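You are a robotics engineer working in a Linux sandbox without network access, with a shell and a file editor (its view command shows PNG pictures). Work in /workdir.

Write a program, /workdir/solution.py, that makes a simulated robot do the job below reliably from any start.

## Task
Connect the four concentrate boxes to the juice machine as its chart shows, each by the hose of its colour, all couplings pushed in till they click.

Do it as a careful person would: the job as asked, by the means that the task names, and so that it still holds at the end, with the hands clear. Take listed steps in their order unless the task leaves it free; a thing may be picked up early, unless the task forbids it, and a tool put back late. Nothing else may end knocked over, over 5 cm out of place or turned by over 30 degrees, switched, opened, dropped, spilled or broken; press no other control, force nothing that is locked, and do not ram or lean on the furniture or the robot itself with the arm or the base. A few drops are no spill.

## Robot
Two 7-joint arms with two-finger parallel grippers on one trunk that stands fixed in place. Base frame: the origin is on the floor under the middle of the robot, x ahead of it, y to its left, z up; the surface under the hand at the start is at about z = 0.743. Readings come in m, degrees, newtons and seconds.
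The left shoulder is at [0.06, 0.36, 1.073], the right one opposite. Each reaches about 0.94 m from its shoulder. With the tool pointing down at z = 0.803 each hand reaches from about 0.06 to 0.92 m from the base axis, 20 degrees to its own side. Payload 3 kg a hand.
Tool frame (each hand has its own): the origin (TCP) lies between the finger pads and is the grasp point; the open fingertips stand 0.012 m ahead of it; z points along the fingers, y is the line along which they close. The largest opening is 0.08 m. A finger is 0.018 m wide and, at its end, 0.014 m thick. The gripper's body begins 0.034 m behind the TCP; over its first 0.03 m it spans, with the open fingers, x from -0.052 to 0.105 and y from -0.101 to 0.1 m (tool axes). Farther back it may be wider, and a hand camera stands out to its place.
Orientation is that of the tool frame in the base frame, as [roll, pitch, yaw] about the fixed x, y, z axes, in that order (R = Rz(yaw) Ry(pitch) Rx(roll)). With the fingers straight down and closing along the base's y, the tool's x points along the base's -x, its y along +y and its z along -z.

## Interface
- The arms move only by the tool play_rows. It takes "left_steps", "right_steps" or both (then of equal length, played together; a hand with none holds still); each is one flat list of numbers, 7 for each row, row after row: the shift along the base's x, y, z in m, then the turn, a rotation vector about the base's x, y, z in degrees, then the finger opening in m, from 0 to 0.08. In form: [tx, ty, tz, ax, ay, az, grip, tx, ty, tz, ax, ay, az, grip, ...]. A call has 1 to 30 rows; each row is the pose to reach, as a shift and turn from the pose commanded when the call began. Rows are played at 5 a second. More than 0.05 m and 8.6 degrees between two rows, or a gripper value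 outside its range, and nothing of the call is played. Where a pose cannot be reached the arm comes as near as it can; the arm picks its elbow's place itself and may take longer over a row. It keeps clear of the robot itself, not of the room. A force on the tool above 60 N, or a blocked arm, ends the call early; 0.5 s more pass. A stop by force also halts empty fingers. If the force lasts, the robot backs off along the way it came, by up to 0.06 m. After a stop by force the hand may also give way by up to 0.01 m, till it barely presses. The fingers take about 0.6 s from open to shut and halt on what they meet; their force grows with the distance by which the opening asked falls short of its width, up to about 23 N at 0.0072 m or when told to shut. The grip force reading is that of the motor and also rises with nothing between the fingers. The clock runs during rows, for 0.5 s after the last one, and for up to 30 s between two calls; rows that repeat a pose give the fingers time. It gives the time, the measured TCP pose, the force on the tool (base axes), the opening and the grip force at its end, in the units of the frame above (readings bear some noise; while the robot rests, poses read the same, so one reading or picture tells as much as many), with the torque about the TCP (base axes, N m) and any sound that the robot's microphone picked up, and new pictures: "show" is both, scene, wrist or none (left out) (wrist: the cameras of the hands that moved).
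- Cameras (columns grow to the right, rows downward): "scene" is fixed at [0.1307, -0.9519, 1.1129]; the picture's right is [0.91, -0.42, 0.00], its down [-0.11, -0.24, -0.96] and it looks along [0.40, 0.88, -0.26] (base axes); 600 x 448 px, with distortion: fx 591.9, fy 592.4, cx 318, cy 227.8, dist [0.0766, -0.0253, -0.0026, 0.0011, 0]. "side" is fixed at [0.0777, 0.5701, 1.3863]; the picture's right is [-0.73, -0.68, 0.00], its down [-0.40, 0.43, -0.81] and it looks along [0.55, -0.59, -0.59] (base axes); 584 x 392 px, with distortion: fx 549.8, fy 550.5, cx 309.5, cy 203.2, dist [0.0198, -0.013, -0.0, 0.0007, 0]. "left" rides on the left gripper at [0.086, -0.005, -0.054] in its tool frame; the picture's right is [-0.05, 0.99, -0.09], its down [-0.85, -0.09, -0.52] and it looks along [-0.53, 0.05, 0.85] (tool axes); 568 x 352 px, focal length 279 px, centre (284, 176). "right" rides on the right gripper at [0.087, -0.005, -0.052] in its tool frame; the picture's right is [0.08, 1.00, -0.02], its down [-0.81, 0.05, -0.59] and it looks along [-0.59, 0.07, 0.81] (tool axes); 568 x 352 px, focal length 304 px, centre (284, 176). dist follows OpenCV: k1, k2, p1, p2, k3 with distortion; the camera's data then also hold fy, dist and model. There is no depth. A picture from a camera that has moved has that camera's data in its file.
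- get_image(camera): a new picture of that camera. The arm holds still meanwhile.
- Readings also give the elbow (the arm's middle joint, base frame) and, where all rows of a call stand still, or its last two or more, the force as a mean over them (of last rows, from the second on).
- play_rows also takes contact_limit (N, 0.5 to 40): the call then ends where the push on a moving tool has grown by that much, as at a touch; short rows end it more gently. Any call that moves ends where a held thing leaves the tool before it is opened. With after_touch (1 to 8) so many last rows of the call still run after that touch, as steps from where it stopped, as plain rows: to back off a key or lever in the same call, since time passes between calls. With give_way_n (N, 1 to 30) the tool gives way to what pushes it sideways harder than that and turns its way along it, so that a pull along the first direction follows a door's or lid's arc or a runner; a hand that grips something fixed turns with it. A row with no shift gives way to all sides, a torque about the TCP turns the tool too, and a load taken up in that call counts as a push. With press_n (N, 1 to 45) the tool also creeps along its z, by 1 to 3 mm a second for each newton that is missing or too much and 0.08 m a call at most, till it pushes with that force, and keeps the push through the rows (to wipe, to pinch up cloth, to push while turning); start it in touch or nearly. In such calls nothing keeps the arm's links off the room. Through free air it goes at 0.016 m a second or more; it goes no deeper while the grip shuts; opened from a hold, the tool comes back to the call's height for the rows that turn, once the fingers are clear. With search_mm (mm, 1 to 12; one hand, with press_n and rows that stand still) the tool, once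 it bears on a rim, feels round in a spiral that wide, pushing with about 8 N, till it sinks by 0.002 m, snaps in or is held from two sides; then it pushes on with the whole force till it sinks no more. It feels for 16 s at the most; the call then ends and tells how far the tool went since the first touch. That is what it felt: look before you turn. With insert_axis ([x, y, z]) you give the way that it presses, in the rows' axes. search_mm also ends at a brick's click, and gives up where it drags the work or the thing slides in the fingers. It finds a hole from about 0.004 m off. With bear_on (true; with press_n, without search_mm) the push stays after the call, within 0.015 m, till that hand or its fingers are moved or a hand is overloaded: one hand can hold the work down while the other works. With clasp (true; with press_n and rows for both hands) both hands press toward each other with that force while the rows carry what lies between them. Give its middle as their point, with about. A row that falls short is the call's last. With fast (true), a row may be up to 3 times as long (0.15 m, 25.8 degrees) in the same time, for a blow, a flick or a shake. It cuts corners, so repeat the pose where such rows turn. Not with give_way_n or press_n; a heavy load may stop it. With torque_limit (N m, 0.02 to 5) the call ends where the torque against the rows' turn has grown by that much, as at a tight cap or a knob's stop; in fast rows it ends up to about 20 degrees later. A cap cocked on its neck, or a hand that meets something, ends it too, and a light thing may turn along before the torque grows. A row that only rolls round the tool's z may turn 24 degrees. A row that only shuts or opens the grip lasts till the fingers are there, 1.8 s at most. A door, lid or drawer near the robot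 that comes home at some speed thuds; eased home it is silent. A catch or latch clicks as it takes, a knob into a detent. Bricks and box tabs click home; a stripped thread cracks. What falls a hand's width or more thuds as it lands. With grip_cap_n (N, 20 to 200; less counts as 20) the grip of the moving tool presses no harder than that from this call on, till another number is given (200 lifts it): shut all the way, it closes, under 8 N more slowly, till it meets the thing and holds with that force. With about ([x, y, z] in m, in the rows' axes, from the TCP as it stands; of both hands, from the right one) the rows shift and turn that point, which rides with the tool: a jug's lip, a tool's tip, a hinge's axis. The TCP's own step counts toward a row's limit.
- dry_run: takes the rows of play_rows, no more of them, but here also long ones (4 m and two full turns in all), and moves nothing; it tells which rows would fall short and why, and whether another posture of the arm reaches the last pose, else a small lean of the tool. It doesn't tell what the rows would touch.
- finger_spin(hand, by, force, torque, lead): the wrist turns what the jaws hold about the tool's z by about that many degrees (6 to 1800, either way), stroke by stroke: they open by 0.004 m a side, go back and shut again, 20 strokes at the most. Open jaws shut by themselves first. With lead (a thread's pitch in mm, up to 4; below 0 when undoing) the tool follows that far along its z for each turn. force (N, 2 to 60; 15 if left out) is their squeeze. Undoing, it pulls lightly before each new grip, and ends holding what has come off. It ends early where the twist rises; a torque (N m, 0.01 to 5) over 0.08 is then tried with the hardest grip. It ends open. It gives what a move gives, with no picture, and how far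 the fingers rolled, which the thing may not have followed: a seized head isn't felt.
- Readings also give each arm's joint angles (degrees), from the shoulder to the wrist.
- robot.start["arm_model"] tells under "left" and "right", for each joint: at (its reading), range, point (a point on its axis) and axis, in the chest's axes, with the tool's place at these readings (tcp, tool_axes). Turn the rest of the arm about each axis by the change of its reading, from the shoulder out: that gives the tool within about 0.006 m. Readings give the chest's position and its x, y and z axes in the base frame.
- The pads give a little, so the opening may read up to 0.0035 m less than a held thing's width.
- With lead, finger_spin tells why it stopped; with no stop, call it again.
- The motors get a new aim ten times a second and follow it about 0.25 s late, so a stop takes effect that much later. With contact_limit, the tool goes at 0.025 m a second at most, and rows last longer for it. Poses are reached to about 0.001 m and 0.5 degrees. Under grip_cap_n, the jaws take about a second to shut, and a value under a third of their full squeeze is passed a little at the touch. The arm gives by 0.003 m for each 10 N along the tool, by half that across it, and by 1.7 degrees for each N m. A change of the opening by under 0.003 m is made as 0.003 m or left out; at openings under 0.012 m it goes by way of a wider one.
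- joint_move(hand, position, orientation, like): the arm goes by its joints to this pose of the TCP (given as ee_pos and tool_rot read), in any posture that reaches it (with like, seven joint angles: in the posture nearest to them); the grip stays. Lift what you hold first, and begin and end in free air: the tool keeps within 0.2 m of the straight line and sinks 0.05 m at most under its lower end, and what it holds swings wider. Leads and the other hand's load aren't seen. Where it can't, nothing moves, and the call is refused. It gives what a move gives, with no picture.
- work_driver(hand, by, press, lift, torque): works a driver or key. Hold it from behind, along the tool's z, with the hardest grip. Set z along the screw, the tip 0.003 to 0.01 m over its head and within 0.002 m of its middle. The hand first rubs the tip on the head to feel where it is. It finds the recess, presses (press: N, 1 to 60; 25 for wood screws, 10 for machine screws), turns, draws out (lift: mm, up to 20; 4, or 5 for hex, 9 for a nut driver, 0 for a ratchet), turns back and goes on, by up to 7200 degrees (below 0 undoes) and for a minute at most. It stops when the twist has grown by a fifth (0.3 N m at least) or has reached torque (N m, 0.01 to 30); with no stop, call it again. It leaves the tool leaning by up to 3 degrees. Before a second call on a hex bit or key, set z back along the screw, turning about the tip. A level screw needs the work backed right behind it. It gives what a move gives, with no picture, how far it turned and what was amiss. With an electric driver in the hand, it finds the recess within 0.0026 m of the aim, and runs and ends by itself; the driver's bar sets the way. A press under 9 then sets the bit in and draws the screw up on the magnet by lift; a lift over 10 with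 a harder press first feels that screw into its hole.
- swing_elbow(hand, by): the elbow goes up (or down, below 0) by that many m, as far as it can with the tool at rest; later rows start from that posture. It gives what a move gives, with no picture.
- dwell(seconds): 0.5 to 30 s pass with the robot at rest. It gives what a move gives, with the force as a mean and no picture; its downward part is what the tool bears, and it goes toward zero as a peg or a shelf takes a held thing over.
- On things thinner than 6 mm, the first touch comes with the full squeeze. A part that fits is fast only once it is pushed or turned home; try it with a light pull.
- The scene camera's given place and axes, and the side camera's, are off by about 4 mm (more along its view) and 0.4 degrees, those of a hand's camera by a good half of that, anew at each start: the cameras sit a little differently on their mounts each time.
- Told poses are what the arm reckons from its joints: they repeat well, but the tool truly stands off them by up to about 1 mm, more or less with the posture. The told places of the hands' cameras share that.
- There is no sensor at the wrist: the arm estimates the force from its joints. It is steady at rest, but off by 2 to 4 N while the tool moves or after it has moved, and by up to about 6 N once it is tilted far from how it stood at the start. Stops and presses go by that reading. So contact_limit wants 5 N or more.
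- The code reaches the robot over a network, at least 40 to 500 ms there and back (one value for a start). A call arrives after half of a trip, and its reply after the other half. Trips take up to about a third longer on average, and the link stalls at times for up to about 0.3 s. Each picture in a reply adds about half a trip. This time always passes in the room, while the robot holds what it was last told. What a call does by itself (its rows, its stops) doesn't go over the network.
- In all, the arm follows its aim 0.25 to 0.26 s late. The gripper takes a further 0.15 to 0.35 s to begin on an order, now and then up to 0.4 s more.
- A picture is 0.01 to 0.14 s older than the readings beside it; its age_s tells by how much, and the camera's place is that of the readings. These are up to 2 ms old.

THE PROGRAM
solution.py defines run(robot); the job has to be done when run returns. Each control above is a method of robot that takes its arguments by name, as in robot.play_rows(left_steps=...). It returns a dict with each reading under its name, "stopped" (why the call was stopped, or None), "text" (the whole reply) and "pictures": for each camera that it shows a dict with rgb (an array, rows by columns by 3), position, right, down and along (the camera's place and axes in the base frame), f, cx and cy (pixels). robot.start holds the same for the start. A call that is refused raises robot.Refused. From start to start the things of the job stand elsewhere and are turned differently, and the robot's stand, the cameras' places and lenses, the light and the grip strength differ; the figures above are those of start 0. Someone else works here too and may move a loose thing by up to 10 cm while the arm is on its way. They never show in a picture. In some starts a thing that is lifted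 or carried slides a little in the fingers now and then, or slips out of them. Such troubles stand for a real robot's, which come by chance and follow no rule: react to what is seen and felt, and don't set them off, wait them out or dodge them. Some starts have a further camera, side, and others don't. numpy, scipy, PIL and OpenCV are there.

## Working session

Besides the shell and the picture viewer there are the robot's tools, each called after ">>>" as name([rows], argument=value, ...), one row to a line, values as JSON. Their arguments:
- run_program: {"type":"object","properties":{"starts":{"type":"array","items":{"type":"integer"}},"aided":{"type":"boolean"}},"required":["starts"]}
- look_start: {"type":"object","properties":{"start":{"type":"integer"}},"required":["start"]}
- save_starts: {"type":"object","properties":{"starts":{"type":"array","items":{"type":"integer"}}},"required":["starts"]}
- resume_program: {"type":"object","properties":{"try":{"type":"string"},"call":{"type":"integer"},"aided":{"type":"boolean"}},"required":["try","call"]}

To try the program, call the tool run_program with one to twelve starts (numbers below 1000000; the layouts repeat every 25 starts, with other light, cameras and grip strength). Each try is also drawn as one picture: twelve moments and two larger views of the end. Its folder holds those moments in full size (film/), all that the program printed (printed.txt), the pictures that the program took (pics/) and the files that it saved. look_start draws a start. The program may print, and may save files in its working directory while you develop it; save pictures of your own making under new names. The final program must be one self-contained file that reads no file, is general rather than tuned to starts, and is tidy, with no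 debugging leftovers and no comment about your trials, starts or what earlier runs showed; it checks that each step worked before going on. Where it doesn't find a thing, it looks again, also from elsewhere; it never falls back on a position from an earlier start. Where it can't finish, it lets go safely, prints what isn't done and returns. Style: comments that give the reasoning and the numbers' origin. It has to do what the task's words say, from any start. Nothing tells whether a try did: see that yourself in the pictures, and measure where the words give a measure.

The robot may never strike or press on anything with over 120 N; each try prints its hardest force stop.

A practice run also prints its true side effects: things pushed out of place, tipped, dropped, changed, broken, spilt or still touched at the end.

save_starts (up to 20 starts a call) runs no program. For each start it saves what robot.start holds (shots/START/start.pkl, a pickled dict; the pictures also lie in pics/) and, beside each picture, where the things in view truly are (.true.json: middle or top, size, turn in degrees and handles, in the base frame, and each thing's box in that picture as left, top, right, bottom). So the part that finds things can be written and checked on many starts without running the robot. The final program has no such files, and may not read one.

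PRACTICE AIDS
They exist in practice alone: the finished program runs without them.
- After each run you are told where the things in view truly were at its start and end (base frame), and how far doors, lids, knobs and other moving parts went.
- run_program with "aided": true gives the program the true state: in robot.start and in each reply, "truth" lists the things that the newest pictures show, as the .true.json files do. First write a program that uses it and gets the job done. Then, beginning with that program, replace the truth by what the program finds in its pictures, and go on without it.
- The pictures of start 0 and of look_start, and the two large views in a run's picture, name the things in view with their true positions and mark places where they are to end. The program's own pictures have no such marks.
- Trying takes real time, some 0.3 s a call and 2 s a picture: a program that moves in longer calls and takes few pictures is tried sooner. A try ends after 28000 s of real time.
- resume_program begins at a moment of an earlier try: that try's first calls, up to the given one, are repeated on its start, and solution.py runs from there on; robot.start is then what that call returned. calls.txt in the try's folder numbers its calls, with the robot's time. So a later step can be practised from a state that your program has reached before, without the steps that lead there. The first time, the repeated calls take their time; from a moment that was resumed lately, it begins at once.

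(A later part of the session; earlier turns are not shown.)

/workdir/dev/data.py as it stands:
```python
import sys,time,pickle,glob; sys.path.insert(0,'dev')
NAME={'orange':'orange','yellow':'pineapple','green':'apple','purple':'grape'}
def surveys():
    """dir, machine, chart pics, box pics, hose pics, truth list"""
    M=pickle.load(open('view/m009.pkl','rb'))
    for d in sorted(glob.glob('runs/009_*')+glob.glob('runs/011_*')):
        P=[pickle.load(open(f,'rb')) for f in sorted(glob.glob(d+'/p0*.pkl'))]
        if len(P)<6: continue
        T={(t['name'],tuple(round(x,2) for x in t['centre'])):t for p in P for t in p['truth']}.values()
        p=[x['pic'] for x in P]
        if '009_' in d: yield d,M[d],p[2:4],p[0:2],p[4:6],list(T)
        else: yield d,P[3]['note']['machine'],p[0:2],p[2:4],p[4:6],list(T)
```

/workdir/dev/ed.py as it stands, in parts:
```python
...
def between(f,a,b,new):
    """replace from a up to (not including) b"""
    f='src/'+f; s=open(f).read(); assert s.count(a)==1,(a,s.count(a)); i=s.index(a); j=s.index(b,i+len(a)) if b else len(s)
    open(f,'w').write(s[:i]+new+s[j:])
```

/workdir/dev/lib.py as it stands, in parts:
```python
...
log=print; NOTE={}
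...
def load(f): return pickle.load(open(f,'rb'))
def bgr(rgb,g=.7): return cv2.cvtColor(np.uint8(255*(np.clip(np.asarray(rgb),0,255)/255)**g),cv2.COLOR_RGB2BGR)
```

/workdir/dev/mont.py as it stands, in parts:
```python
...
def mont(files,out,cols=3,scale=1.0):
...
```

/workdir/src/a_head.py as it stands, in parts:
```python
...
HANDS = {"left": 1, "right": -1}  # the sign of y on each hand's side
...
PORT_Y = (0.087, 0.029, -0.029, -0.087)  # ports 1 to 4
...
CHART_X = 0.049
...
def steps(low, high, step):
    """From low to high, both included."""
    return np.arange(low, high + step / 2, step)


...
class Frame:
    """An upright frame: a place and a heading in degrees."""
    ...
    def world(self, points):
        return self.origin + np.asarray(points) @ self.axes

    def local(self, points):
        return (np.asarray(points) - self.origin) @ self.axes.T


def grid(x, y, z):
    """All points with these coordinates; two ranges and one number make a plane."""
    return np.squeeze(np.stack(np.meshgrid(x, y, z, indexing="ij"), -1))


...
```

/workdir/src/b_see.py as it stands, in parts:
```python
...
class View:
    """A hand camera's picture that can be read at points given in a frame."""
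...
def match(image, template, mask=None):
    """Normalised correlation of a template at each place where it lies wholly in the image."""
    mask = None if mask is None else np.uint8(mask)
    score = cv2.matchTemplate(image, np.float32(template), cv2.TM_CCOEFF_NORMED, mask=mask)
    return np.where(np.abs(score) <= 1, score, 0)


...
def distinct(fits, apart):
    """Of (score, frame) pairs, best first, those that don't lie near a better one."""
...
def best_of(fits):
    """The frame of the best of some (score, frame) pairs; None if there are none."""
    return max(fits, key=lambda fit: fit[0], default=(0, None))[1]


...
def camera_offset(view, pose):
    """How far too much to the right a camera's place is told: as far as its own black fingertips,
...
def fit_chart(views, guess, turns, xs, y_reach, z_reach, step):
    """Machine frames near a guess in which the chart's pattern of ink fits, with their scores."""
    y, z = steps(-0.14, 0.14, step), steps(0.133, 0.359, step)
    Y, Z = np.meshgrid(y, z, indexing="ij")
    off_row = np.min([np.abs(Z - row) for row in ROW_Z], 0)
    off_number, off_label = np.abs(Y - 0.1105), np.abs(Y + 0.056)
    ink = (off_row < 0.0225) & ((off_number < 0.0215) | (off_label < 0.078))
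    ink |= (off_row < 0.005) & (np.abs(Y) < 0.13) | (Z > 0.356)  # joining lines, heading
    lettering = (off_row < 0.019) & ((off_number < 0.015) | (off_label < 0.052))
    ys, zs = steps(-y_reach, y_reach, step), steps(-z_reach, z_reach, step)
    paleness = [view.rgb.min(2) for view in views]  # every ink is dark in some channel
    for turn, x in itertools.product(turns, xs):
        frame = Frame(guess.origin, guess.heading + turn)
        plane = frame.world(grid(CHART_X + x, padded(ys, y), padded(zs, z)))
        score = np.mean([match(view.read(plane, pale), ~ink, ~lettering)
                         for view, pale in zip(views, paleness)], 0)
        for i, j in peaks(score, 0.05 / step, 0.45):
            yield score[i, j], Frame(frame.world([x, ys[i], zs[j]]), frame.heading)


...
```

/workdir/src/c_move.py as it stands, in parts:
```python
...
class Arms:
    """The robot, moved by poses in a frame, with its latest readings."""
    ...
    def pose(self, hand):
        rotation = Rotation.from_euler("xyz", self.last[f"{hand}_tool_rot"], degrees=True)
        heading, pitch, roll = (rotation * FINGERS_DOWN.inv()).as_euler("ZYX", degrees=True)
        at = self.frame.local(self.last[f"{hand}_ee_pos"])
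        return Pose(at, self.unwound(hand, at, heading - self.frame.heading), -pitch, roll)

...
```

```bash
cd /workdir && cp -r src src_025 && ls runs | tail -15 && cat dev/t17.py dev/sum.sh dev/seg.sh dev/replay.py dev/t19.py dev/top.py dev/mock.py && ls shots | wc -l
```

```text
022_start310
023_start310
024_start310
025_start401
025_start404
025_start405
025_start406
025_start408
025_start410
025_start412
025_start413
025_start415
025_start416
025_start419
025_start424
from lib import *
d=sys.argv[1]; fs=sorted(glob.glob(d+'/p*.pkl'))[:6]; P=[load(f) for f in fs]
mont([bgr(p['pic']['rgb'],1) for p in P[:2]],'view/a.png',2,1)
for k in (0,2,4):
    views=[View(p['pic'],Frame(np.zeros(3))) for p in P[k:k+2]]
    ahead = Frame(np.array([0.78, 0.0, 0.743]))
    r=sorted(fit_chart(views, ahead, steps(-30, 30, 6), steps(-0.24, 0.24, 0.012), 0.6, 0.03, 0.005),key=lambda f:-f[0]); print(r[:1])
    if r: print(max(fit_chart(views, r[0][1], steps(-5, 5, 0.5), steps(-0.012, 0.012, 0.002), 0.012, 0.009, 0.0015),key=lambda f:f[0],default=None))
#!/bin/bash
# one line per step of each try
for d in runs/$1*; do echo "== $d $(grep -oE 'real [0-9:]+' $d/log.txt | sed -n '1p;$p' | tr '\n' ' ') untwist $(grep -c untwist $d/log.txt) reach $(grep -c 'out of reach' $d/log.txt)"
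python - $d <<'PY'
import sys,re
out=[];c=''
for l in open(sys.argv[1]+'/log.txt'):
    m=re.match(r'  c(\d+)',l)
    if m: c=m[1]
    if l.startswith('plan'): out.append('P'+l[5:6].strip())
    elif l.startswith('NEXT'): w=l.split(); out.append('| c%s %s'%(c,'none' if w[1]=='None' else w[1][0]+w[1].split('/')[1][0]))
    elif l.startswith('GRIP'): out.append(l.split()[1][0].upper()+('free' if '->' in l else ''))
    elif l.startswith('take failed'): out.append('TAKE!')
    elif l.startswith('  depth'): out.append('+' if 'True' in l else '-')
    elif l.startswith('plug') and 'NONE' in l: out.append('NONE!')
    elif l.startswith('closer') and '[]' in l: out.append('GONE!')
    elif l.startswith('NOTE'): out.append(l[5:].strip())
    elif 'out of reach' in l: out.append('reach%s!'%c)
    elif 'passed its limit' in l: out.append('OVER%s!'%c)
    elif re.search('left the|slip|thud',l): out.append('slip%s!'%c)
print(' '.join(out))
PY
done
#!/bin/bash
# log lines of a try from one call to another
awk -v a=$2 -v b=$3 '{ if (match($1,/^c[0-9]+$/)) c=substr($1,2)+0; if (c>=a && c<=b) print }' runs/$1/log.txt | sed -E 's/ real [0-9:]+ picture//; s/ t[0-9]+\.[0-9] / /; s/([ [-])0\./\1./g' | dev/short.sh ${4:-200}
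# rebuild the bench at each decision of a try
from lib import *
import re,lib
def stages(run):
    d='runs/'+run; pics=[]; st=[]; plugged=set()
    E=lambda w:End(*w.split('/'))
    for l in open(d+'/log.txt'):
        m=re.search(r'picture (p\d+_\w+)',l)
        if m: pics.append(m[1])
        if l.startswith('ports'): ports={c:int(i) for c,i in re.findall(r"'(\w+)': np.int64\((\d)",l)}
        if l.startswith('NEXT'): st.append(dict(d=d,pics=pics[-2:],plugged=set(plugged),end=None if 'None' in l[:10] else E(l.split()[1]),line=l.strip(),ports=ports,grip=None,fail=False))
        if l.startswith('GRIP'): st[-1]['grip']=l.strip(); st[-1]['close']=pics[-1]
        if l.startswith('take failed'): st[-1]['fail']=True
        if l.startswith('plug') and 'CLICK' in l: plugged.add(E(l.split()[1]))
    return st
def bench_at(s):
    P=[load(f"{s['d']}/{p}.pkl") for p in s['pics']]; n=P[1]['note']; b=Bench(Arms(FakeRobot)); b.arms.frame=Frame(*n['machine']); b.ports=s['ports']
    b.casts=n['casts']; b.offsets=n.get('offsets',b.offsets); b.boxes={c:Frame(*v) for c,v in n['boxes'].items()}; b.clicked=set(s['plugged'])
    b.overview=lambda *a:[View(p['pic'],b.arms.frame,b.casts[h],b.offsets[h]) for p,h in zip(P,HANDS)]
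    old=lib.log; lib.log=lambda *a:None; b.locate_couplings(0); lib.log=old; b.truth=P[0]['truth']+P[1]['truth'] if P[0]['truth'] else None
    return b
# outcome of freeing moves
from replay import *
def one(run):
    st=stages(run); out=[]
    for s,t in zip(st,st[1:]):
        if s['grip'] and '->' in s['grip'] and not s['fail']:
            a,b=bench_at(s),bench_at(t); e=s['end']; q=[np.array(list(map(float,m))) for m in re.findall(r'\((\S+) (\S+) \S+ h(\S+) t(\d+)',s['grip'])]
            if e not in a.loose or e not in b.loose: out.append('%s %d %s unseen'%(run[-3:],st.index(s),e)); continue
            c0,c1=a.loose[e],b.loose[e]; idx=np.linalg.norm(c0.origin[:2]-q[0][:2])
            if plug_grip(b,e): out.append('ok%d'%(idx>.02)); continue
            p,h=c1.origin[None],np.array([c1.heading]); at=p+turned(PLUG_GRIP,h)
            out.append('%s %d %s i%d move %s miss %s turn %d got %d h%d | room %.3f res %s clut %.1f edge %.3f loop %s'%(run[-3:],st.index(s),e,idx*100,np.int32((q[1]-q[0])[:2]*100),np.int32((c1.origin[:2]-c0.origin[:2]-(q[1]-q[0])[:2])*100),wrap(q[1][2]-q[0][2]),wrap(c1.heading-c0.heading),wrap(c1.heading),
              hand_room(at,h,30,b.obstacles())[0],[int(100*b.arms.access(k,at,h,30)[0]) for k in HANDS],clutter(b,e.colour,p,h,.024,.031)[0],overhang(at)[0],[int(abs(b.side(e)*b.arms.unwound(k,at,h)[0]-90)>=180) for k in HANDS]))
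    return out
if __name__=='__main__':
    from multiprocessing import Pool
    R=sum(Pool(2).map(one,[d[5:] for d in sorted(glob.glob('runs/%s*'%sys.argv[1]))],1),[])
    print(R.count('ok0'),R.count('ok1')); print('\n'.join(r for r in R if r[:2]!='ok'))
# python dev/top.py RUNDIR first last [cols] : rectified overviews before each step, with the grips
from lib import *
import re,os
d='runs/'+sys.argv[1]; L=open(d+'/log.txt').read().split('\n'); pics=[]; st=[]
for l in L:
    m=re.search(r'picture (p\d+_\w+)',l)
    if m: pics.append(m[1])
    if l.startswith('NEXT'): st.append([pics[-2:],l])
    if l.startswith('GRIP'): st[-1][1]=' '.join(st[-1][1].split()[:2])+l[4:]
st.append([pics[-2:],'NEXT end'])
S=float(os.environ.get('S',.0028)); ims=[]
xs,ys=-steps(-.03,.42,S),-steps(-.6,.6,S); G=grid(xs,ys,.008); px=lambda x,y:(int((.6-y)/S),int((.03-x)/S))
for n,(ps,l) in list(enumerate(st))[int(sys.argv[2]):int(sys.argv[3])+1]:
    P=[load(f'{d}/{p}.pkl') for p in ps]; fr=Frame(*P[0]['note']['machine']); V=[View(p['pic'],fr,p['note']['casts'][q[5:]]) for p,q in zip(P,ps)]
    im=np.ascontiguousarray(bgr(np.where((G[...,1]>0)[...,None],V[0].read(G),V[1].read(G)),.85))
    q=[tuple(map(float,m)) for m in re.findall(r'\((\S+) (\S+) \S+ h',l)]
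    if q: cv2.circle(im,px(*q[0]),6,(0,0,255),1)
    if len(q)>1: cv2.arrowedLine(im,px(*q[0]),px(*q[1]),(0,0,255),1)
    cv2.putText(im,'%d %s'%(n,' '.join(l.split()[1:3])),(3,im.shape[0]-4),0,.42,(0,255,255),1); ims.append(im)
mont(ims,'view/a.png',int(sys.argv[4]) if len(sys.argv)>4 else 3,1)
# smoke test of solution.py: a robot that obeys exactly and shows the nearest stored picture
import sys,os,glob,pickle,runpy,numpy as np
from scipy.spatial.transform import Rotation as R
d='/workdir/runs/'+(sys.argv[1] if len(sys.argv)>1 else '019_start305'); N=int(sys.argv[2]) if len(sys.argv)>2 else 150
P=[(f.split('_')[-1][:-4],pickle.load(open(f,'rb'))['pic']) for f in sorted(glob.glob(d+'/p*.pkl'))]
class Done(BaseException): pass
class Robot:
    class Refused(Exception): pass
    def __init__(s): s.start=pickle.load(open('/workdir/shots/0/start.pkl','rb')); s.s=dict(s.start); s.i=0; s.n=0; s.rng=np.random.default_rng(0)
    def play_rows(s,**k):
        s.n+=1
        if s.n>N: raise Done
        s.s=dict(s.s,stopped=None,text='')
        for h in('left','right'):
            if h+'_steps' in k:
                A=np.reshape(k[h+'_steps'],(-1,7)); r=A[-1]; assert len(A)<=30 and np.isfinite(A).all() and (0<=A[:,6]).all() and (A[:,6]<=.08).all()
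                B=np.vstack([np.zeros(7),A]); assert np.linalg.norm(np.diff(B[:,:3],axis=0),axis=1).max()<=.05; Q=R.from_rotvec(B[:,3:6],degrees=True); assert np.degrees((Q[1:]*Q[:-1].inv()).magnitude()).max()<8.6
                s.s[h+'_ee_pos']=list(s.s[h+'_ee_pos']+r[:3]); s.s[h+'_tool_rot']=list((R.from_rotvec(r[3:6],degrees=True)*R.from_euler('xyz',s.s[h+'_tool_rot'],degrees=True)).as_euler('xyz',degrees=True)); s.s[h+'_finger_gap']=max(r[6],.017)
        import json; json.dumps(k)
        if 'press_n' in k and s.rng.random()<.25: s.s['text']='heard: snap'
        return s.s
    def joint_move(s,**k): return s.s
    def swing_elbow(s,**k): return s.s
    def get_image(s,camera):
        at=R.from_euler('xyz',s.s[camera+'_tool_rot'],degrees=True); pos=at.apply([.086,-.005,-.053])+s.s[camera+'_ee_pos']; al=at.apply([-.55,0,.83])
        s.i=j=min((j for j in range(len(P)) if P[j][0]==camera),key=lambda j:np.linalg.norm(P[j][1]['position']-pos)+.3*np.linalg.norm(P[j][1]['along']-al)+.002*abs(j-s.i-2))
        return dict(s.s,pictures={camera:P[j][1]})
os.makedirs('/tmp/mock',exist_ok=True); os.chdir('/tmp/mock')
try: runpy.run_path('/workdir/solution.py')['run'](Robot()); print('returned')
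except Done: print('ok, cut off')
31
```

View /workdir/start0/pics/000_side.png

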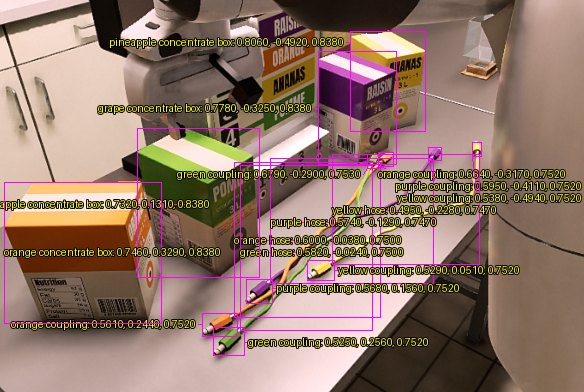

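```bash
cd /workdir && cat dev/lib.py && ls -d runs/* | sed 's/_start.*//' | uniq -c | tail -14 && cat > dev/t20.py <<'EOF'
# chart scores for several features, at the place found
from lib import *
import lib
def feats(rgb):
    mn,mx=rgb.min(2),rgb.max(2)
    return {'min':mn,'2min-max':2*mn-mx,'min*ratio':mn*(mn/(mx+10)),'log':np.log(mn+10),'ratio':mn/(mx+40)}
class V:
    def __init__(s,v,f): s.v=v; s.rgb=f[...,None]
    def read(s,*a): return s.v.read(*a)
def one(d):
    fs=sorted(glob.glob(d+'/p*.pkl'))[:2]; P=[load(f) for f in fs]
    views=[View(p['pic'],Frame(np.zeros(3))) for p in P]
    ahead = Frame(np.array([0.78, 0.0, 0.743])); out=d[5:]; ref=None
    for k in feats(views[0].rgb):
        W=[V(v,feats(v.rgb)[k]) for v in views]
        r=distinct(fit_chart(W, ahead, steps(-12, 12, 6), steps(-0.15, 0.1, 0.012), 0.6, 0.03, 0.005),.1)
        if not r: out+=' | none'; continue
        f=max(fit_chart(W, r[0][1], steps(-4, 4, 1), steps(-0.012, 0.012, 0.002), 0.012, 0.009, 0.0015),key=lambda f:f[0],default=(0,r[0][1]))
        ref=ref or f[1]
        out+=' | %.2f %.2f (%.2f) %s'%(r[0][0],f[0],r[1][0] if len(r)>1 else 0,np.int32(np.round((f[1].origin-ref.origin)*1000))[0])
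    return out
if __name__=='__main__':
    from multiprocessing import Pool
    print('\n'.join(Pool(2).map(one,sorted(glob.glob('runs/025*')+glob.glob('runs/019*')),1)))
EOF
sed -i 's/0.05 \/ step, 0.45)/0.05 \/ step, 0.35)/' src/b_see.py; time python dev/t20.py
```

```text
import sys; sys.path.insert(0,"dev")
from data import *
for f in sorted(glob.glob('src/[a-z]_*.py')): exec(compile(open(f).read(),f,'exec'))
exec(''.join(l for l in open('src/dev_tail.py') if '__repr__' in l))
from mont import mont
log=print; NOTE={}
np.set_printoptions(precision=4, suppress=True, linewidth=200)
BGR=dict(zip(COLOURS,((0,110,255),(0,210,210),(0,170,0),(200,0,160))))
class FakeRobot: start=pickle.load(open('shots/0/start.pkl','rb'))
def load(f): return pickle.load(open(f,'rb'))
def bgr(rgb,g=.7): return cv2.cvtColor(np.uint8(255*(np.clip(np.asarray(rgb),0,255)/255)**g),cv2.COLOR_RGB2BGR)
      8 runs/012
      6 runs/013
      1 runs/014
      1 runs/015
      4 runs/016
      1 runs/017
      1 runs/018
     12 runs/019
      4 runs/020
      3 runs/021
      1 runs/022
      1 runs/023
      1 runs/024
     12 runs/025
019_start200 | 0.85 0.90 (0.00) 0 | 0.80 0.85 (0.00) 0 | 0.84 0.89 (0.00) 0 | 0.84 0.88 (0.00) 0 | 0.84 0.88 (0.00) 0
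019_start204 | 0.69 0.86 (0.00) 0 | 0.63 0.77 (0.00) 2 | 0.68 0.85 (0.00) 0 | 0.68 0.85 (0.00) 0 | 0.68 0.85 (0.00) 0
019_start206 | 0.64 0.68 (0.00) 0 | 0.59 0.61 (0.00) 0 | 0.63 0.66 (0.00) 0 | 0.65 0.68 (0.00) 0 | 0.64 0.67 (0.00) 0
019_start208 | 0.65 0.79 (0.00) 0 | 0.65 0.75 (0.00) 0 | 0.64 0.78 (0.00) 0 | 0.66 0.79 (0.00) 0 | 0.66 0.80 (0.00) 0
019_start213 | 0.89 0.89 (0.00) 0 | 0.82 0.83 (0.00) 0 | 0.87 0.88 (0.00) 0 | 0.89 0.89 (0.00) 0 | 0.89 0.90 (0.00) 0
019_start216 | 0.82 0.90 (0.00) 0 | 0.77 0.82 (0.00) 0 | 0.81 0.88 (0.00) 0 | 0.81 0.86 (0.00) 0 | 0.81 0.86 (0.00) 0
019_start219 | 0.59 0.65 (0.00) 0 | 0.57 0.61 (0.00) 0 | 0.57 0.63 (0.00) 0 | 0.61 0.65 (0.00) 0 | 0.60 0.65 (0.00) 0
019_start224 | 0.60 0.67 (0.00) 0 | 0.56 0.62 (0.00) -2 | 0.57 0.65 (0.00) 0 | 0.63 0.68 (0.00) -2 | 0.63 0.68 (0.00) -2
019_start301 | 0.73 0.90 (0.00) 0 | 0.69 0.82 (0.00) 0 | 0.71 0.88 (0.00) 0 | 0.74 0.90 (0.00) 0 | 0.74 0.91 (0.00) 0
019_start305 | 0.79 0.89 (0.00) 0 | 0.72 0.80 (0.00) 0 | 0.77 0.87 (0.00) 0 | 0.78 0.88 (0.00) 2 | 0.78 0.88 (0.00) 0
019_start310 | 0.67 0.78 (0.00) 0 | 0.62 0.71 (0.00) 0 | 0.66 0.77 (0.00) 0 | 0.68 0.78 (0.00) 0 | 0.68 0.78 (0.00) 0
019_start315 | 0.79 0.90 (0.00) 0 | 0.72 0.81 (0.00) 0 | 0.77 0.88 (0.00) 0 | 0.79 0.88 (0.00) 0 | 0.79 0.89 (0.00) 0
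025_start401 | 0.69 0.88 (0.00) 0 | 0.65 0.81 (0.00) 0 | 0.66 0.86 (0.00) 0 | 0.71 0.88 (0.00) 2 | 0.71 0.89 (0.00) 2
025_start404 | 0.88 0.90 (0.00) 0 | 0.83 0.85 (0.00) 0 | 0.87 0.89 (0.00) 0 | 0.88 0.90 (0.36) 0 | 0.88 0.90 (0.00) 0
025_start405 | 0.75 0.92 (0.00) 0 | 0.69 0.85 (0.00) 0 | 0.74 0.90 (0.00) 0 | 0.74 0.89 (0.00) 0 | 0.74 0.90 (0.00) 0
025_start406 | 0.69 0.88 (0.00) 0 | 0.65 0.80 (0.00) 2 | 0.68 0.87 (0.00) 0 | 0.68 0.87 (0.40) 0 | 0.68 0.87 (0.39) 0
025_start408 | 0.77 0.87 (0.00) 0 | 0.74 0.82 (0.00) 0 | 0.76 0.86 (0.00) 0 | 0.77 0.86 (0.00) 0 | 0.77 0.87 (0.00) 0
025_start410 | 0.72 0.86 (0.00) 0 | 0.72 0.81 (0.00) 0 | 0.71 0.85 (0.00) 0 | 0.72 0.85 (0.00) 0 | 0.73 0.85 (0.00) 0
025_start412 | 0.70 0.83 (0.00) 0 | 0.67 0.79 (0.00) 0 | 0.69 0.82 (0.00) -2 | 0.67 0.82 (0.00) 0 | 0.69 0.83 (0.00) 0
025_start413 | 0.54 0.55 (0.00) 0 | 0.51 0.53 (0.00) 0 | 0.54 0.55 (0.00) 0 | 0.52 0.54 (0.00) 0 | 0.53 0.55 (0.00) 2
025_start415 | 0.72 0.89 (0.00) 0 | 0.69 0.81 (0.00) 0 | 0.71 0.88 (0.00) 0 | 0.71 0.88 (0.00) 0 | 0.73 0.88 (0.00) 0
025_start416 | 0.56 0.63 (0.00) 0 | 0.55 0.60 (0.00) -2 | 0.55 0.61 (0.00) 0 | 0.56 0.62 (0.00) 0 | 0.58 0.64 (0.00) 0
025_start419 | 0.71 0.90 (0.00) 0 | 0.66 0.83 (0.00) 0 | 0.70 0.89 (0.00) 0 | 0.70 0.88 (0.36) 0 | 0.72 0.91 (0.00) 0
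025_start424 | 0.63 0.80 (0.00) 0 | 0.62 0.76 (0.00) -2 | 0.61 0.78 (0.00) 0 | 0.65 0.82 (0.00) 0 | 0.66 0.83 (0.00) 0
real	2m15.955s
user	4m29.163s
sys	0m0.164s
```

```bash
cd /workdir && cat > dev/t21.py <<'EOF'
from lib import *
ims=[]
for r in ('025_start413','025_start416','019_start219','019_start224','025_start405'):
    P=[load(f) for f in sorted(glob.glob('runs/'+r+'/p*.pkl'))[:2]]
    views=[View(p['pic'],Frame(np.zeros(3))) for p in P]
    ahead = Frame(np.array([0.78, 0.0, 0.743]))
    g=best_of(fit_chart(views, ahead, steps(-12, 12, 6), steps(-0.15, 0.1, 0.012), 0.6, 0.03, 0.005))
    f=best_of(fit_chart(views, g, steps(-4, 4, 1), steps(-0.012, 0.012, 0.002), 0.012, 0.009, 0.0015))
    pl=f.world(grid(CHART_X,-steps(-.16,.16,.002),-steps(-.40,-.11,.002))).transpose(1,0,2)
    for v in views: ims.append(np.hstack([bgr(v.read(pl),1),bgr(v.read(pl).min(2)[...,None].repeat(3,2),1)]))
mont(ims,'view/a.png',4,1)
EOF
python dev/t21.py
```

```text
(no output)
```

View /workdir/view/a.png

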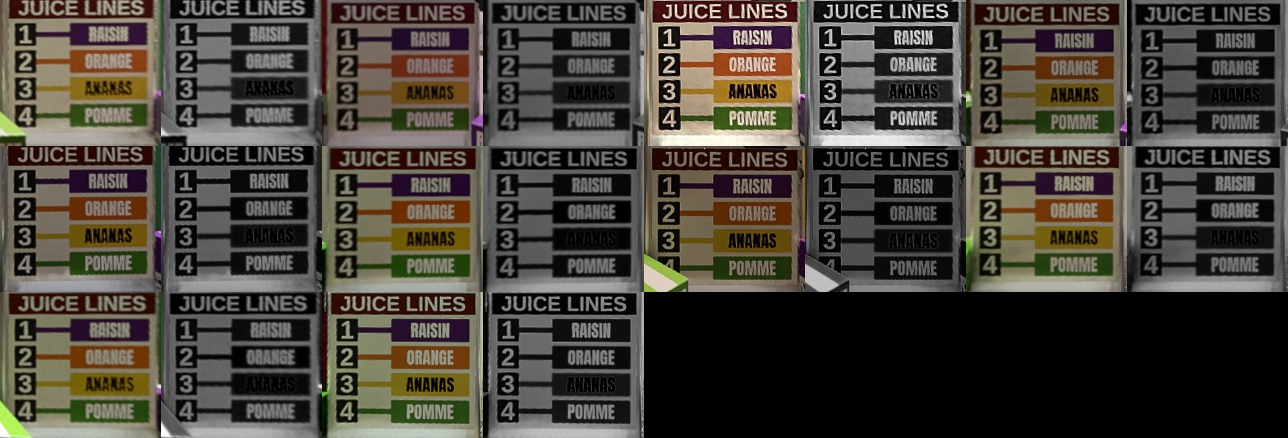

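```bash
cd /workdir && cat dev/t18.py && cat > /tmp/e.py <<'EOF'
import sys; sys.path.insert(0,'dev')
from ed import *
between('b_see.py','''        score = np.mean([match(view.read(plane, pale), ~ink, ~lettering)''','def read_chart','''        scores = np.array([match(view.read(plane, pale), ~ink, ~lettering)
                           for view, pale in zip(views, paleness)])
        # The cameras disagree on heights by up to 1 cm, so each fits its own.
        score, height = scores.max(2).mean(0), zs[scores.argmax(2)].mean(0)
        best = score.argmax()
        yield score[best], Frame(frame.world([x, ys[best], height[best]]), frame.heading)


def find_machine(views):
    """The machine's frame, or None if its chart isn't seen."""
    ahead = Frame(np.array([0.78, 0.0, 0.743]))  # within reach, at the told height of the table
    rough = best_of(fit_chart(views, ahead, steps(-30, 30, 6), steps(-0.24, 0.24, 0.012), 0.6, 0.03, 0.005))
    fine = fit_chart(views, rough, steps(-5, 5, 0.5), steps(-0.012, 0.012, 0.002), 0.012, 0.012, 0.0015)
    return best_of(fit for fit in fine if fit[0] > 0.55)


''')
EOF
python /tmp/e.py; cat > dev/t20.py <<'EOF'
# chart fit against the truth
from lib import *
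import lib
def one(d):
    fs=sorted(glob.glob(d+'/p*.pkl')); P=[load(f) for f in fs[:2]]; n=load(fs[min(5,len(fs)-1)])['note']; off=n.get('offsets',dict(left=0,right=0))
    views=[View(p['pic'],Frame(np.zeros(3)),offset=off[h]) for p,h in zip(P,HANDS)]
    m=find_machine(views); s=max(f[0] for f in fit_chart(views,m,[0],[0],.003,.012,.0015))
    old=n.get('machine')
    return '%s %.2f %s %.1f old %s'%(d[5:],s,m.origin,m.heading,old and (np.int32(np.round((old[0]-m.origin)*1000)),old[1]-m.heading))
if __name__=='__main__':
    from multiprocessing import Pool
    print('\n'.join(Pool(2).map(one,sorted(glob.glob('runs/025*')),1)))
EOF
python dev/t20.py; python dev/t18.py 025
```

```text
# machine frame error from the true places of plugged couplings
from lib import *
for d in sorted(glob.glob('runs/%s*'%sys.argv[1])):
    E={}
    for f in sorted(glob.glob(d+'/p*.pkl'))[-4:]:
        P=load(f)
        if not P['note'].get('machine'): continue
        m=Frame(*P['note']['machine'])
        for t in P['truth']:
            if 'coupling' in t['name']:
                l=m.local(t['centre'])
                for k,y in enumerate(PORT_Y):
                    e=l-[-.015,y,.05]
                    if np.abs(e).max()<.012: E[k]=e*1000
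    print(d[-3:],' '.join('%d:%s'%(k,np.round(E[k],1)) for k in sorted(E)),{k:round(v*1000,1) for k,v in P['note'].get('offsets',{}).items()})
025_start401 0.89 [ 0.7199 -0.1128  0.7338] -5.0 old (array([-2,  0,  1], dtype=int32), np.float64(0.0))
025_start404 0.91 [0.6655 0.1137 0.7433] 6.0 old (array([0, 0, 0], dtype=int32), np.float64(0.0))
025_start405 0.92 [ 0.7441 -0.117   0.7488] -1.5 old (array([ 2,  0, -1], dtype=int32), np.float64(0.0))
025_start406 0.89 [ 0.7241 -0.0021  0.7465] -1.0 old (array([0, 0, 0], dtype=int32), np.float64(0.0))
025_start408 0.92 [0.728  0.0248 0.7428] 3.0 old (array([0, 0, 0], dtype=int32), np.float64(0.0))
025_start410 0.92 [0.692  0.0498 0.737 ] 3.5 old (array([-2,  1,  1], dtype=int32), np.float64(-0.5))
025_start412 0.91 [ 0.7062 -0.051   0.7375] -5.0 old (array([-2,  0,  0], dtype=int32), np.float64(0.0))
025_start413 0.90 [ 0.8041 -0.128   0.7515] 1.0 old None
025_start415 0.90 [ 0.791  -0.0273  0.751 ] 3.5 old (array([0, 0, 0], dtype=int32), np.float64(0.0))
025_start416 0.91 [ 0.7916 -0.1214  0.7488] -3.5 old (array([0, 2, 2], dtype=int32), np.float64(-1.0))
025_start419 0.91 [ 0.7382 -0.0554  0.748 ] -3.5 old (array([0, 0, 0], dtype=int32), np.float64(0.0))
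025_start424 0.87 [ 0.7081 -0.0665  0.737 ] 3.0 old (array([-2,  1,  1], dtype=int32), np.float64(-1.0))
401 0:[ 7.7 -1.7 -0.8] 2:[ 6.7 -1.2 -0.8] 3:[ 6.8 -1.4  0.2] {'left': np.float64(-1.2), 'right': np.float64(-1.0)}
404 1:[ 4.3 -0.9 -0.4] 2:[ 4.2 -1.2 -0.4] 3:[ 5.1 -1.6 -0.4] {'left': np.float64(0.5), 'right': np.float64(-2.2)}
405 0:[ 1.6 -0.3  0.1] 1:[ 2.2 -0.3  0.1] 2:[ 1.7 -0.3  0.1] 3:[ 1.2 -0.3  0.1] {'left': np.float64(-1.5), 'right': np.float64(-1.5)}
406 0:[ 0.4 -1.2 -0.5] 2:[ 3.5 -1.1 -0.5] 3:[ 4.5 -1.1 -0.5] {'left': np.float64(1.3), 'right': np.float64(-0.5)}
408 0:[ 1.4 -2.  -0.2] 1:[ 1.4 -2.  -0.2] 2:[ 0.3 -2.1 -1.2] 3:[ 0.3 -2.1 -0.2] {'left': 0.0, 'right': 0.0}
410 0:[ 3.  -1.7 -0.6] 1:[ 3.9 -1.8 -0.6] 2:[ 4.9 -1.9 -0.6] 3:[ 5.9 -2.1 -0.6] {'left': np.float64(-3.2), 'right': np.float64(-0.5)}
412 0:[ 0.1 -0.1  0.3] 1:[ 0.2 -0.4  0.3] 2:[ 1.3 -0.5  0.3] 3:[1.3 0.3 0.3] {'left': np.float64(-2.5), 'right': 0.0}
413  {}
415 0:[ 1.3  0.3 -0.8] 1:[1.8 0.2 0.2] 3:[ 1.7 -0.   0.2] {'left': np.float64(1.0), 'right': np.float64(-1.5)}
416 1:[ 7.5 -4.6 -0.1] {'left': np.float64(-1.5), 'right': np.float64(-0.5)}
419 0:[ 6.6 -1.9 -0.4] 1:[ 7.2 -2.  -0.4] 2:[ 6.7 -2.1 -0.4] 3:[ 7.3 -2.2 -0.4] {'left': np.float64(-0.5), 'right': np.float64(-1.2)}
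424 0:[ 2.  -0.4 -0.8] 1:[ 3.  -0.5 -0.8] 2:[ 4.  -0.6  0.2] 3:[ 3.9 -0.6 -0.8] {'left': np.float64(0.0), 'right': np.float64(-4.2)}
```

```bash
cd /workdir && cat > dev/t20.py <<'EOF'
# chart fit against the truth
from lib import *
import lib
lib.log=lambda *a:None
def one(d):
    fs=sorted(glob.glob(d+'/p*.pkl')); P=[load(f) for f in fs[:2]]; off=[]
    for p,h in zip(P,HANDS):
        a=Arms(FakeRobot); a.last=p['state']; off.append(camera_offset(View(p['pic'],a.frame),a.pose(h)))
    views=[View(p['pic'],Frame(np.zeros(3)),offset=o) for p,o in zip(P,off)]
    m=find_machine(views); E={}; B=[]
    for f in fs[-4:]:
        for t in load(f)['truth'] or []:
            if 'coupling' in t['name']:
                l=m.local(t['centre'])
                for k,y in enumerate(PORT_Y):
                    e=l-[-.015,y,.05]
                    if np.abs(e).max()<.014: E[k]=e*1000
            if 'concentrate' in t['name']: B.append(m.local(t['centre'])[0]+.08)
    return [int(d[-3:]),*np.array(off)*1000,*(np.median(list(E.values()),0) if E else [np.nan]*3),1000*max(B,default=np.nan)]
if __name__=='__main__':
    from multiprocessing import Pool
    R=np.array(Pool(2).map(one,sorted(glob.glob('runs/025*')+glob.glob('runs/019*')),1)); print(np.round(R,1)); print(np.nanmean(R,0),np.nanstd(R,0))
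EOF
python dev/t20.py
```

```text
[[200.   -2.2   2.    1.4   0.5  -3.3 156.7]
 [204.    0.3  -2.7   2.    0.1   0.8 161.3]
 [206.    0.   -1.    nan   nan   nan 160.7]
 [208.   -2.5  -0.2   4.9  -1.3  -1.3 164.8]
 [213.    2.   -1.    9.   -1.5  -0.2 168. ]
 [216.    0.8  -3.5   2.8   0.4  -2.7 158.1]
 [219.   -0.5  -3.2   5.1  -0.1  -1.2 160.4]
 [224.    0.3  -2.7   3.5  -0.5   0.  159.1]
 [301.    0.8   0.    4.8  -1.4  -0.5   nan]
 [305.   -0.7  -1.5   5.4  -1.9  -1.2 165.3]
 [310.    3.5  -3.7   2.9  -1.   -2.  150. ]
 [315.    1.3  -2.    4.6  -0.6   0.3   nan]
 [401.   -1.2  -1.    4.8  -1.4   0.3 160. ]
 [404.    0.5  -2.2   4.3  -1.7  -2.3   nan]
 [405.   -1.5  -1.5   3.7  -0.3  -2.7 161.4]
 [406.    1.3  -0.5   3.5  -1.1  -2.5 151.8]
 [408.    0.    0.    0.9  -2.1  -2.7 162.8]
 [410.   -3.2  -0.5   2.9  -1.   -2.  162.4]
 [412.   -2.5   0.   -1.3  -0.2  -0.5 158.6]
 [413.   -1.7  -0.7   nan   nan   nan   nan]
 [415.    1.   -1.5   1.7   0.2  -1.    nan]
 [416.   -1.5  -0.5   7.8  -3.   -1.7 172.3]
 [419.   -0.5  -1.2   6.9  -2.1  -1.  163.2]
 [424.    0.   -4.2   1.5   1.2  -5.  161.5]]
[327.25    -0.2812  -1.4062   3.781   -0.8503  -1.4886 160.9658] [90.0418  1.5584  1.4194  2.308   1.001   1.3452  4.9411]
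```

```bash
cd /workdir && grep -h "search_mm" runs/025*/log.txt runs/019*/log.txt | sed -E "s/.*'search_mm': [0-9]+\}//; s/[0-9.]+/N/g" | sort | uniq -c | sort -rn | cut -c1-330; cat dev/t12.py; python dev/t12.py 025 | cut -c1-150 | head -90
```

```text
     36  it sank and bears again, or is held from two sides; the comm ['the right tool went since the first touch: [N, -N, N]']
     21  it sank and bears again, or is held from two sides; the comm ['the right tool went since the first touch: [N, N, N]']
     18  it sank and bears again, or is held from two sides; the comm ['the left tool went since the first touch: [N, -N, N]']
     16  it sank and bears again, or is held from two sides; the comm ['the right tool went since the first touch: [N, -N, -N]']
     15  it sank and bears again, or is held from two sides; the comm ['the left tool went since the first touch: [N, N, N]']
     13   ['the left tool went since the first touch: [N, -N, N]']
     11  it sank and bears again, or is held from two sides; the comm ['the left tool went since the first touch: [N, -N, -N]']
     10   ['the right tool went since the first touch: [N, N, N]']
     10   ['the right tool went since the first touch: [N, -N, N]']
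      9  it sank and bears again, or is held from two sides; the comm ['the right tool went since the first touch: [N, N, N]', 'heard: snap']
      9   ['the right tool went since the first touch: [-N, -N, N]']
      7   ['the right tool went since the first touch: [N, N, -N]']
      7   ['the right tool went since the first touch: [N, -N, -N]']
      6  it sank and bears again, or is held from two sides; the comm ['the left tool went since the first touch: [N, N, N]', 'heard: snap']
      5  it sank and bears again, or is held from two sides; the comm ['the left tool went since the first touch: [N, N, -N]']
      4  it sank and bears again, or is held from two sides; the comm ['the right tool went since the first touch: [N, N, -N]']
      4   ['the left tool went since the first touch: [N, N, N]']
      4   ['the left tool went since the first touch: [N, -N, -N]']
      3  it sank and bears again, or is held from two sides; the comm ['the left tool went since the first touch: [N, N, -N]', 'heard: snap']
      2  it sank and bears again, or is held from two sides; the comm ['the right tool went since the first touch: [N, N, -N]', 'heard: snap']
      2   ['the left tool went since the first touch: [N, N, -N]']
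      2   ['the left tool went since the first touch: [-N, -N, -N]']
      1  it sank and bears again, or is held from two sides; the comm ['the right tool went since the first touch: [N, -N, N]', 'heard: snap']
      1  it sank and bears again, or is held from two sides; the comm ['the right tool went since the first touch: [N, -N, -N]', 'heard: snap']
      1  it sank and bears again, or is held from two sides; the comm ['the left tool went since the first touch: [-N, N, N]']
      1  it sank and bears again, or is held from two sides; the comm ['the left tool went since the first touch: [-N, -N, N]']
      1   ['the right tool went since the first touch: [-N, -N, -N]']
      1   ['the left tool went since the first touch: [-N, N, -N]']
# one line per touch of a hole: first touch depth, then presses
import sys,glob,re,collections
import numpy as np
for d in sorted(glob.glob('runs/%s*'%sys.argv[1])):
    L=open(d+'/log.txt').read().split('\n'); cur=[]; out=[]
    num=lambda l:np.array([float(x) for x in re.search(r'\[(.*?)\]',l)[1].split()])
    for i,l in enumerate(L):
        if l.startswith('NEXT') and '/' in l: w=l.split()[1]; end=w[0]+w.split('/')[1][0]
        if l.startswith('  depth'):
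            p=L[i-1]; v=num(l)
            if not cur: cur.append('%s%s t%d'%(end,'(%d)'%round(1000*float(l.split()[-1])) if end[1]=='b' and 'slack' in l else '',round(1000*(v[0]-num(p)[0]+num(L[i-2])[0])))); c=p.split()[0]
            k=('S' if 'sank' in p else 'f') if 'search' in p else 'w'
            cur.append('%s%d%s'%(k,round(v[0]*1000),'!' if 'True' in l else ''))
        if cur and l.startswith('plug'):
            if 'NONE' in l: cur.append('NONE@'+c)
            if len(sys.argv)<3 or len(cur)>3: out.append(' '.join(cur))
            cur=[]
    print(d[-3:],' | '.join(out))
401 yb(0) t13 w22! | ym t10 w22! | pb(9) t4 S23 w34! | pm t9 w22! | gb(-14) t6 w28 w40! | gm t6 w7 w9 NONE@c295 | gm t9 w22! | om t9 w14 w28 NONE@c478
404 yb(0) t7 w25! | ym t3 S14 w22! | ob(1) t4 f10 w18! | om t12 w22! | gb(-3) t8 w15! | gm t8 w21!
405 ob(0) t4 S14 w20! | om t4 S15 w21! | yb(4) t8 S15 w25! | ym t9 w22! | pb(2) t3 S15 w23! | pm t12 w20! | gb(3) t10 w25! | gm t7 w19!
406 pb(3) t3 f5 S16 w30! | pm t2 S14 w20! | gb(8) t0 S9 f12 NONE@c306 | gb(9) t5 f11 f13 NONE@c334 | yb(-10) t7 w18 w36 NONE@c403 | yb(-13) t2 w19! | 
408 ob(-5) t-4 f2 w8! | om t4 S15 w21! | pb(7) t9 S15 w24 w37! | pm t8 w23! | yb(3) t5 S14 w20! | ym t3 S13 w20! | gm t7 w18! | gb(5) t2 S13 w26!
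410 ob(2) t2 S11 w18! | om t4 S15 w18 w22! | pb(1) t5 S16 w23 w30! | pm t5 S9 w18! | yb(2) t7 f17 w24 w30! | ym t2 S8 w12 w21! | gb(-1) t-5 S1 f2 NONE
412 pb(2) t5 S12 w19 w22! | pm t1 S7 w13 w18! | ob(0) t-2 S10 w15! | om t10 w18 w22! | yb(4) t7 S17 w20 w23! | ym t2 S8 w14 w18! | gm t7 w17 w19! | gb
413 
415 ob(-1) t10 w16! | om t6 w7 w8 NONE@c174 | pb(3) t14 w21! | pm t15 w20! | gb(0) t12 w19! | gm t7 w21! | om t7 w22!
416 pb(6) t8 S20 w31! | ob(-7) t-3 S8 w16! | om t6 S11 w19 w30! | yb(-4) t-2 S11 w20! | pm t3 f6 f11 w35 w38 NONE@c491 | pm t7 w8 w22 NONE@c537 | ym t
419 ob(7) t4 S23 w28! | om t5 S19 w21! | pb(11) t3 S14 S15 NONE@c185 | pb(9) t6 S13 S14 NONE@c230 | pb(10) t3 S14 S15 NONE@c258 | yb(2) t10 w24! | ym 
424 gb(7) t19 w36! | gm t14 w37! | pb(-7) t8 w28! | pm t7 w35 w35 w10! | yb(-15) t4 w25! | ym t17 w37! | om t11 w36! | ob(0) t0 S19!
```

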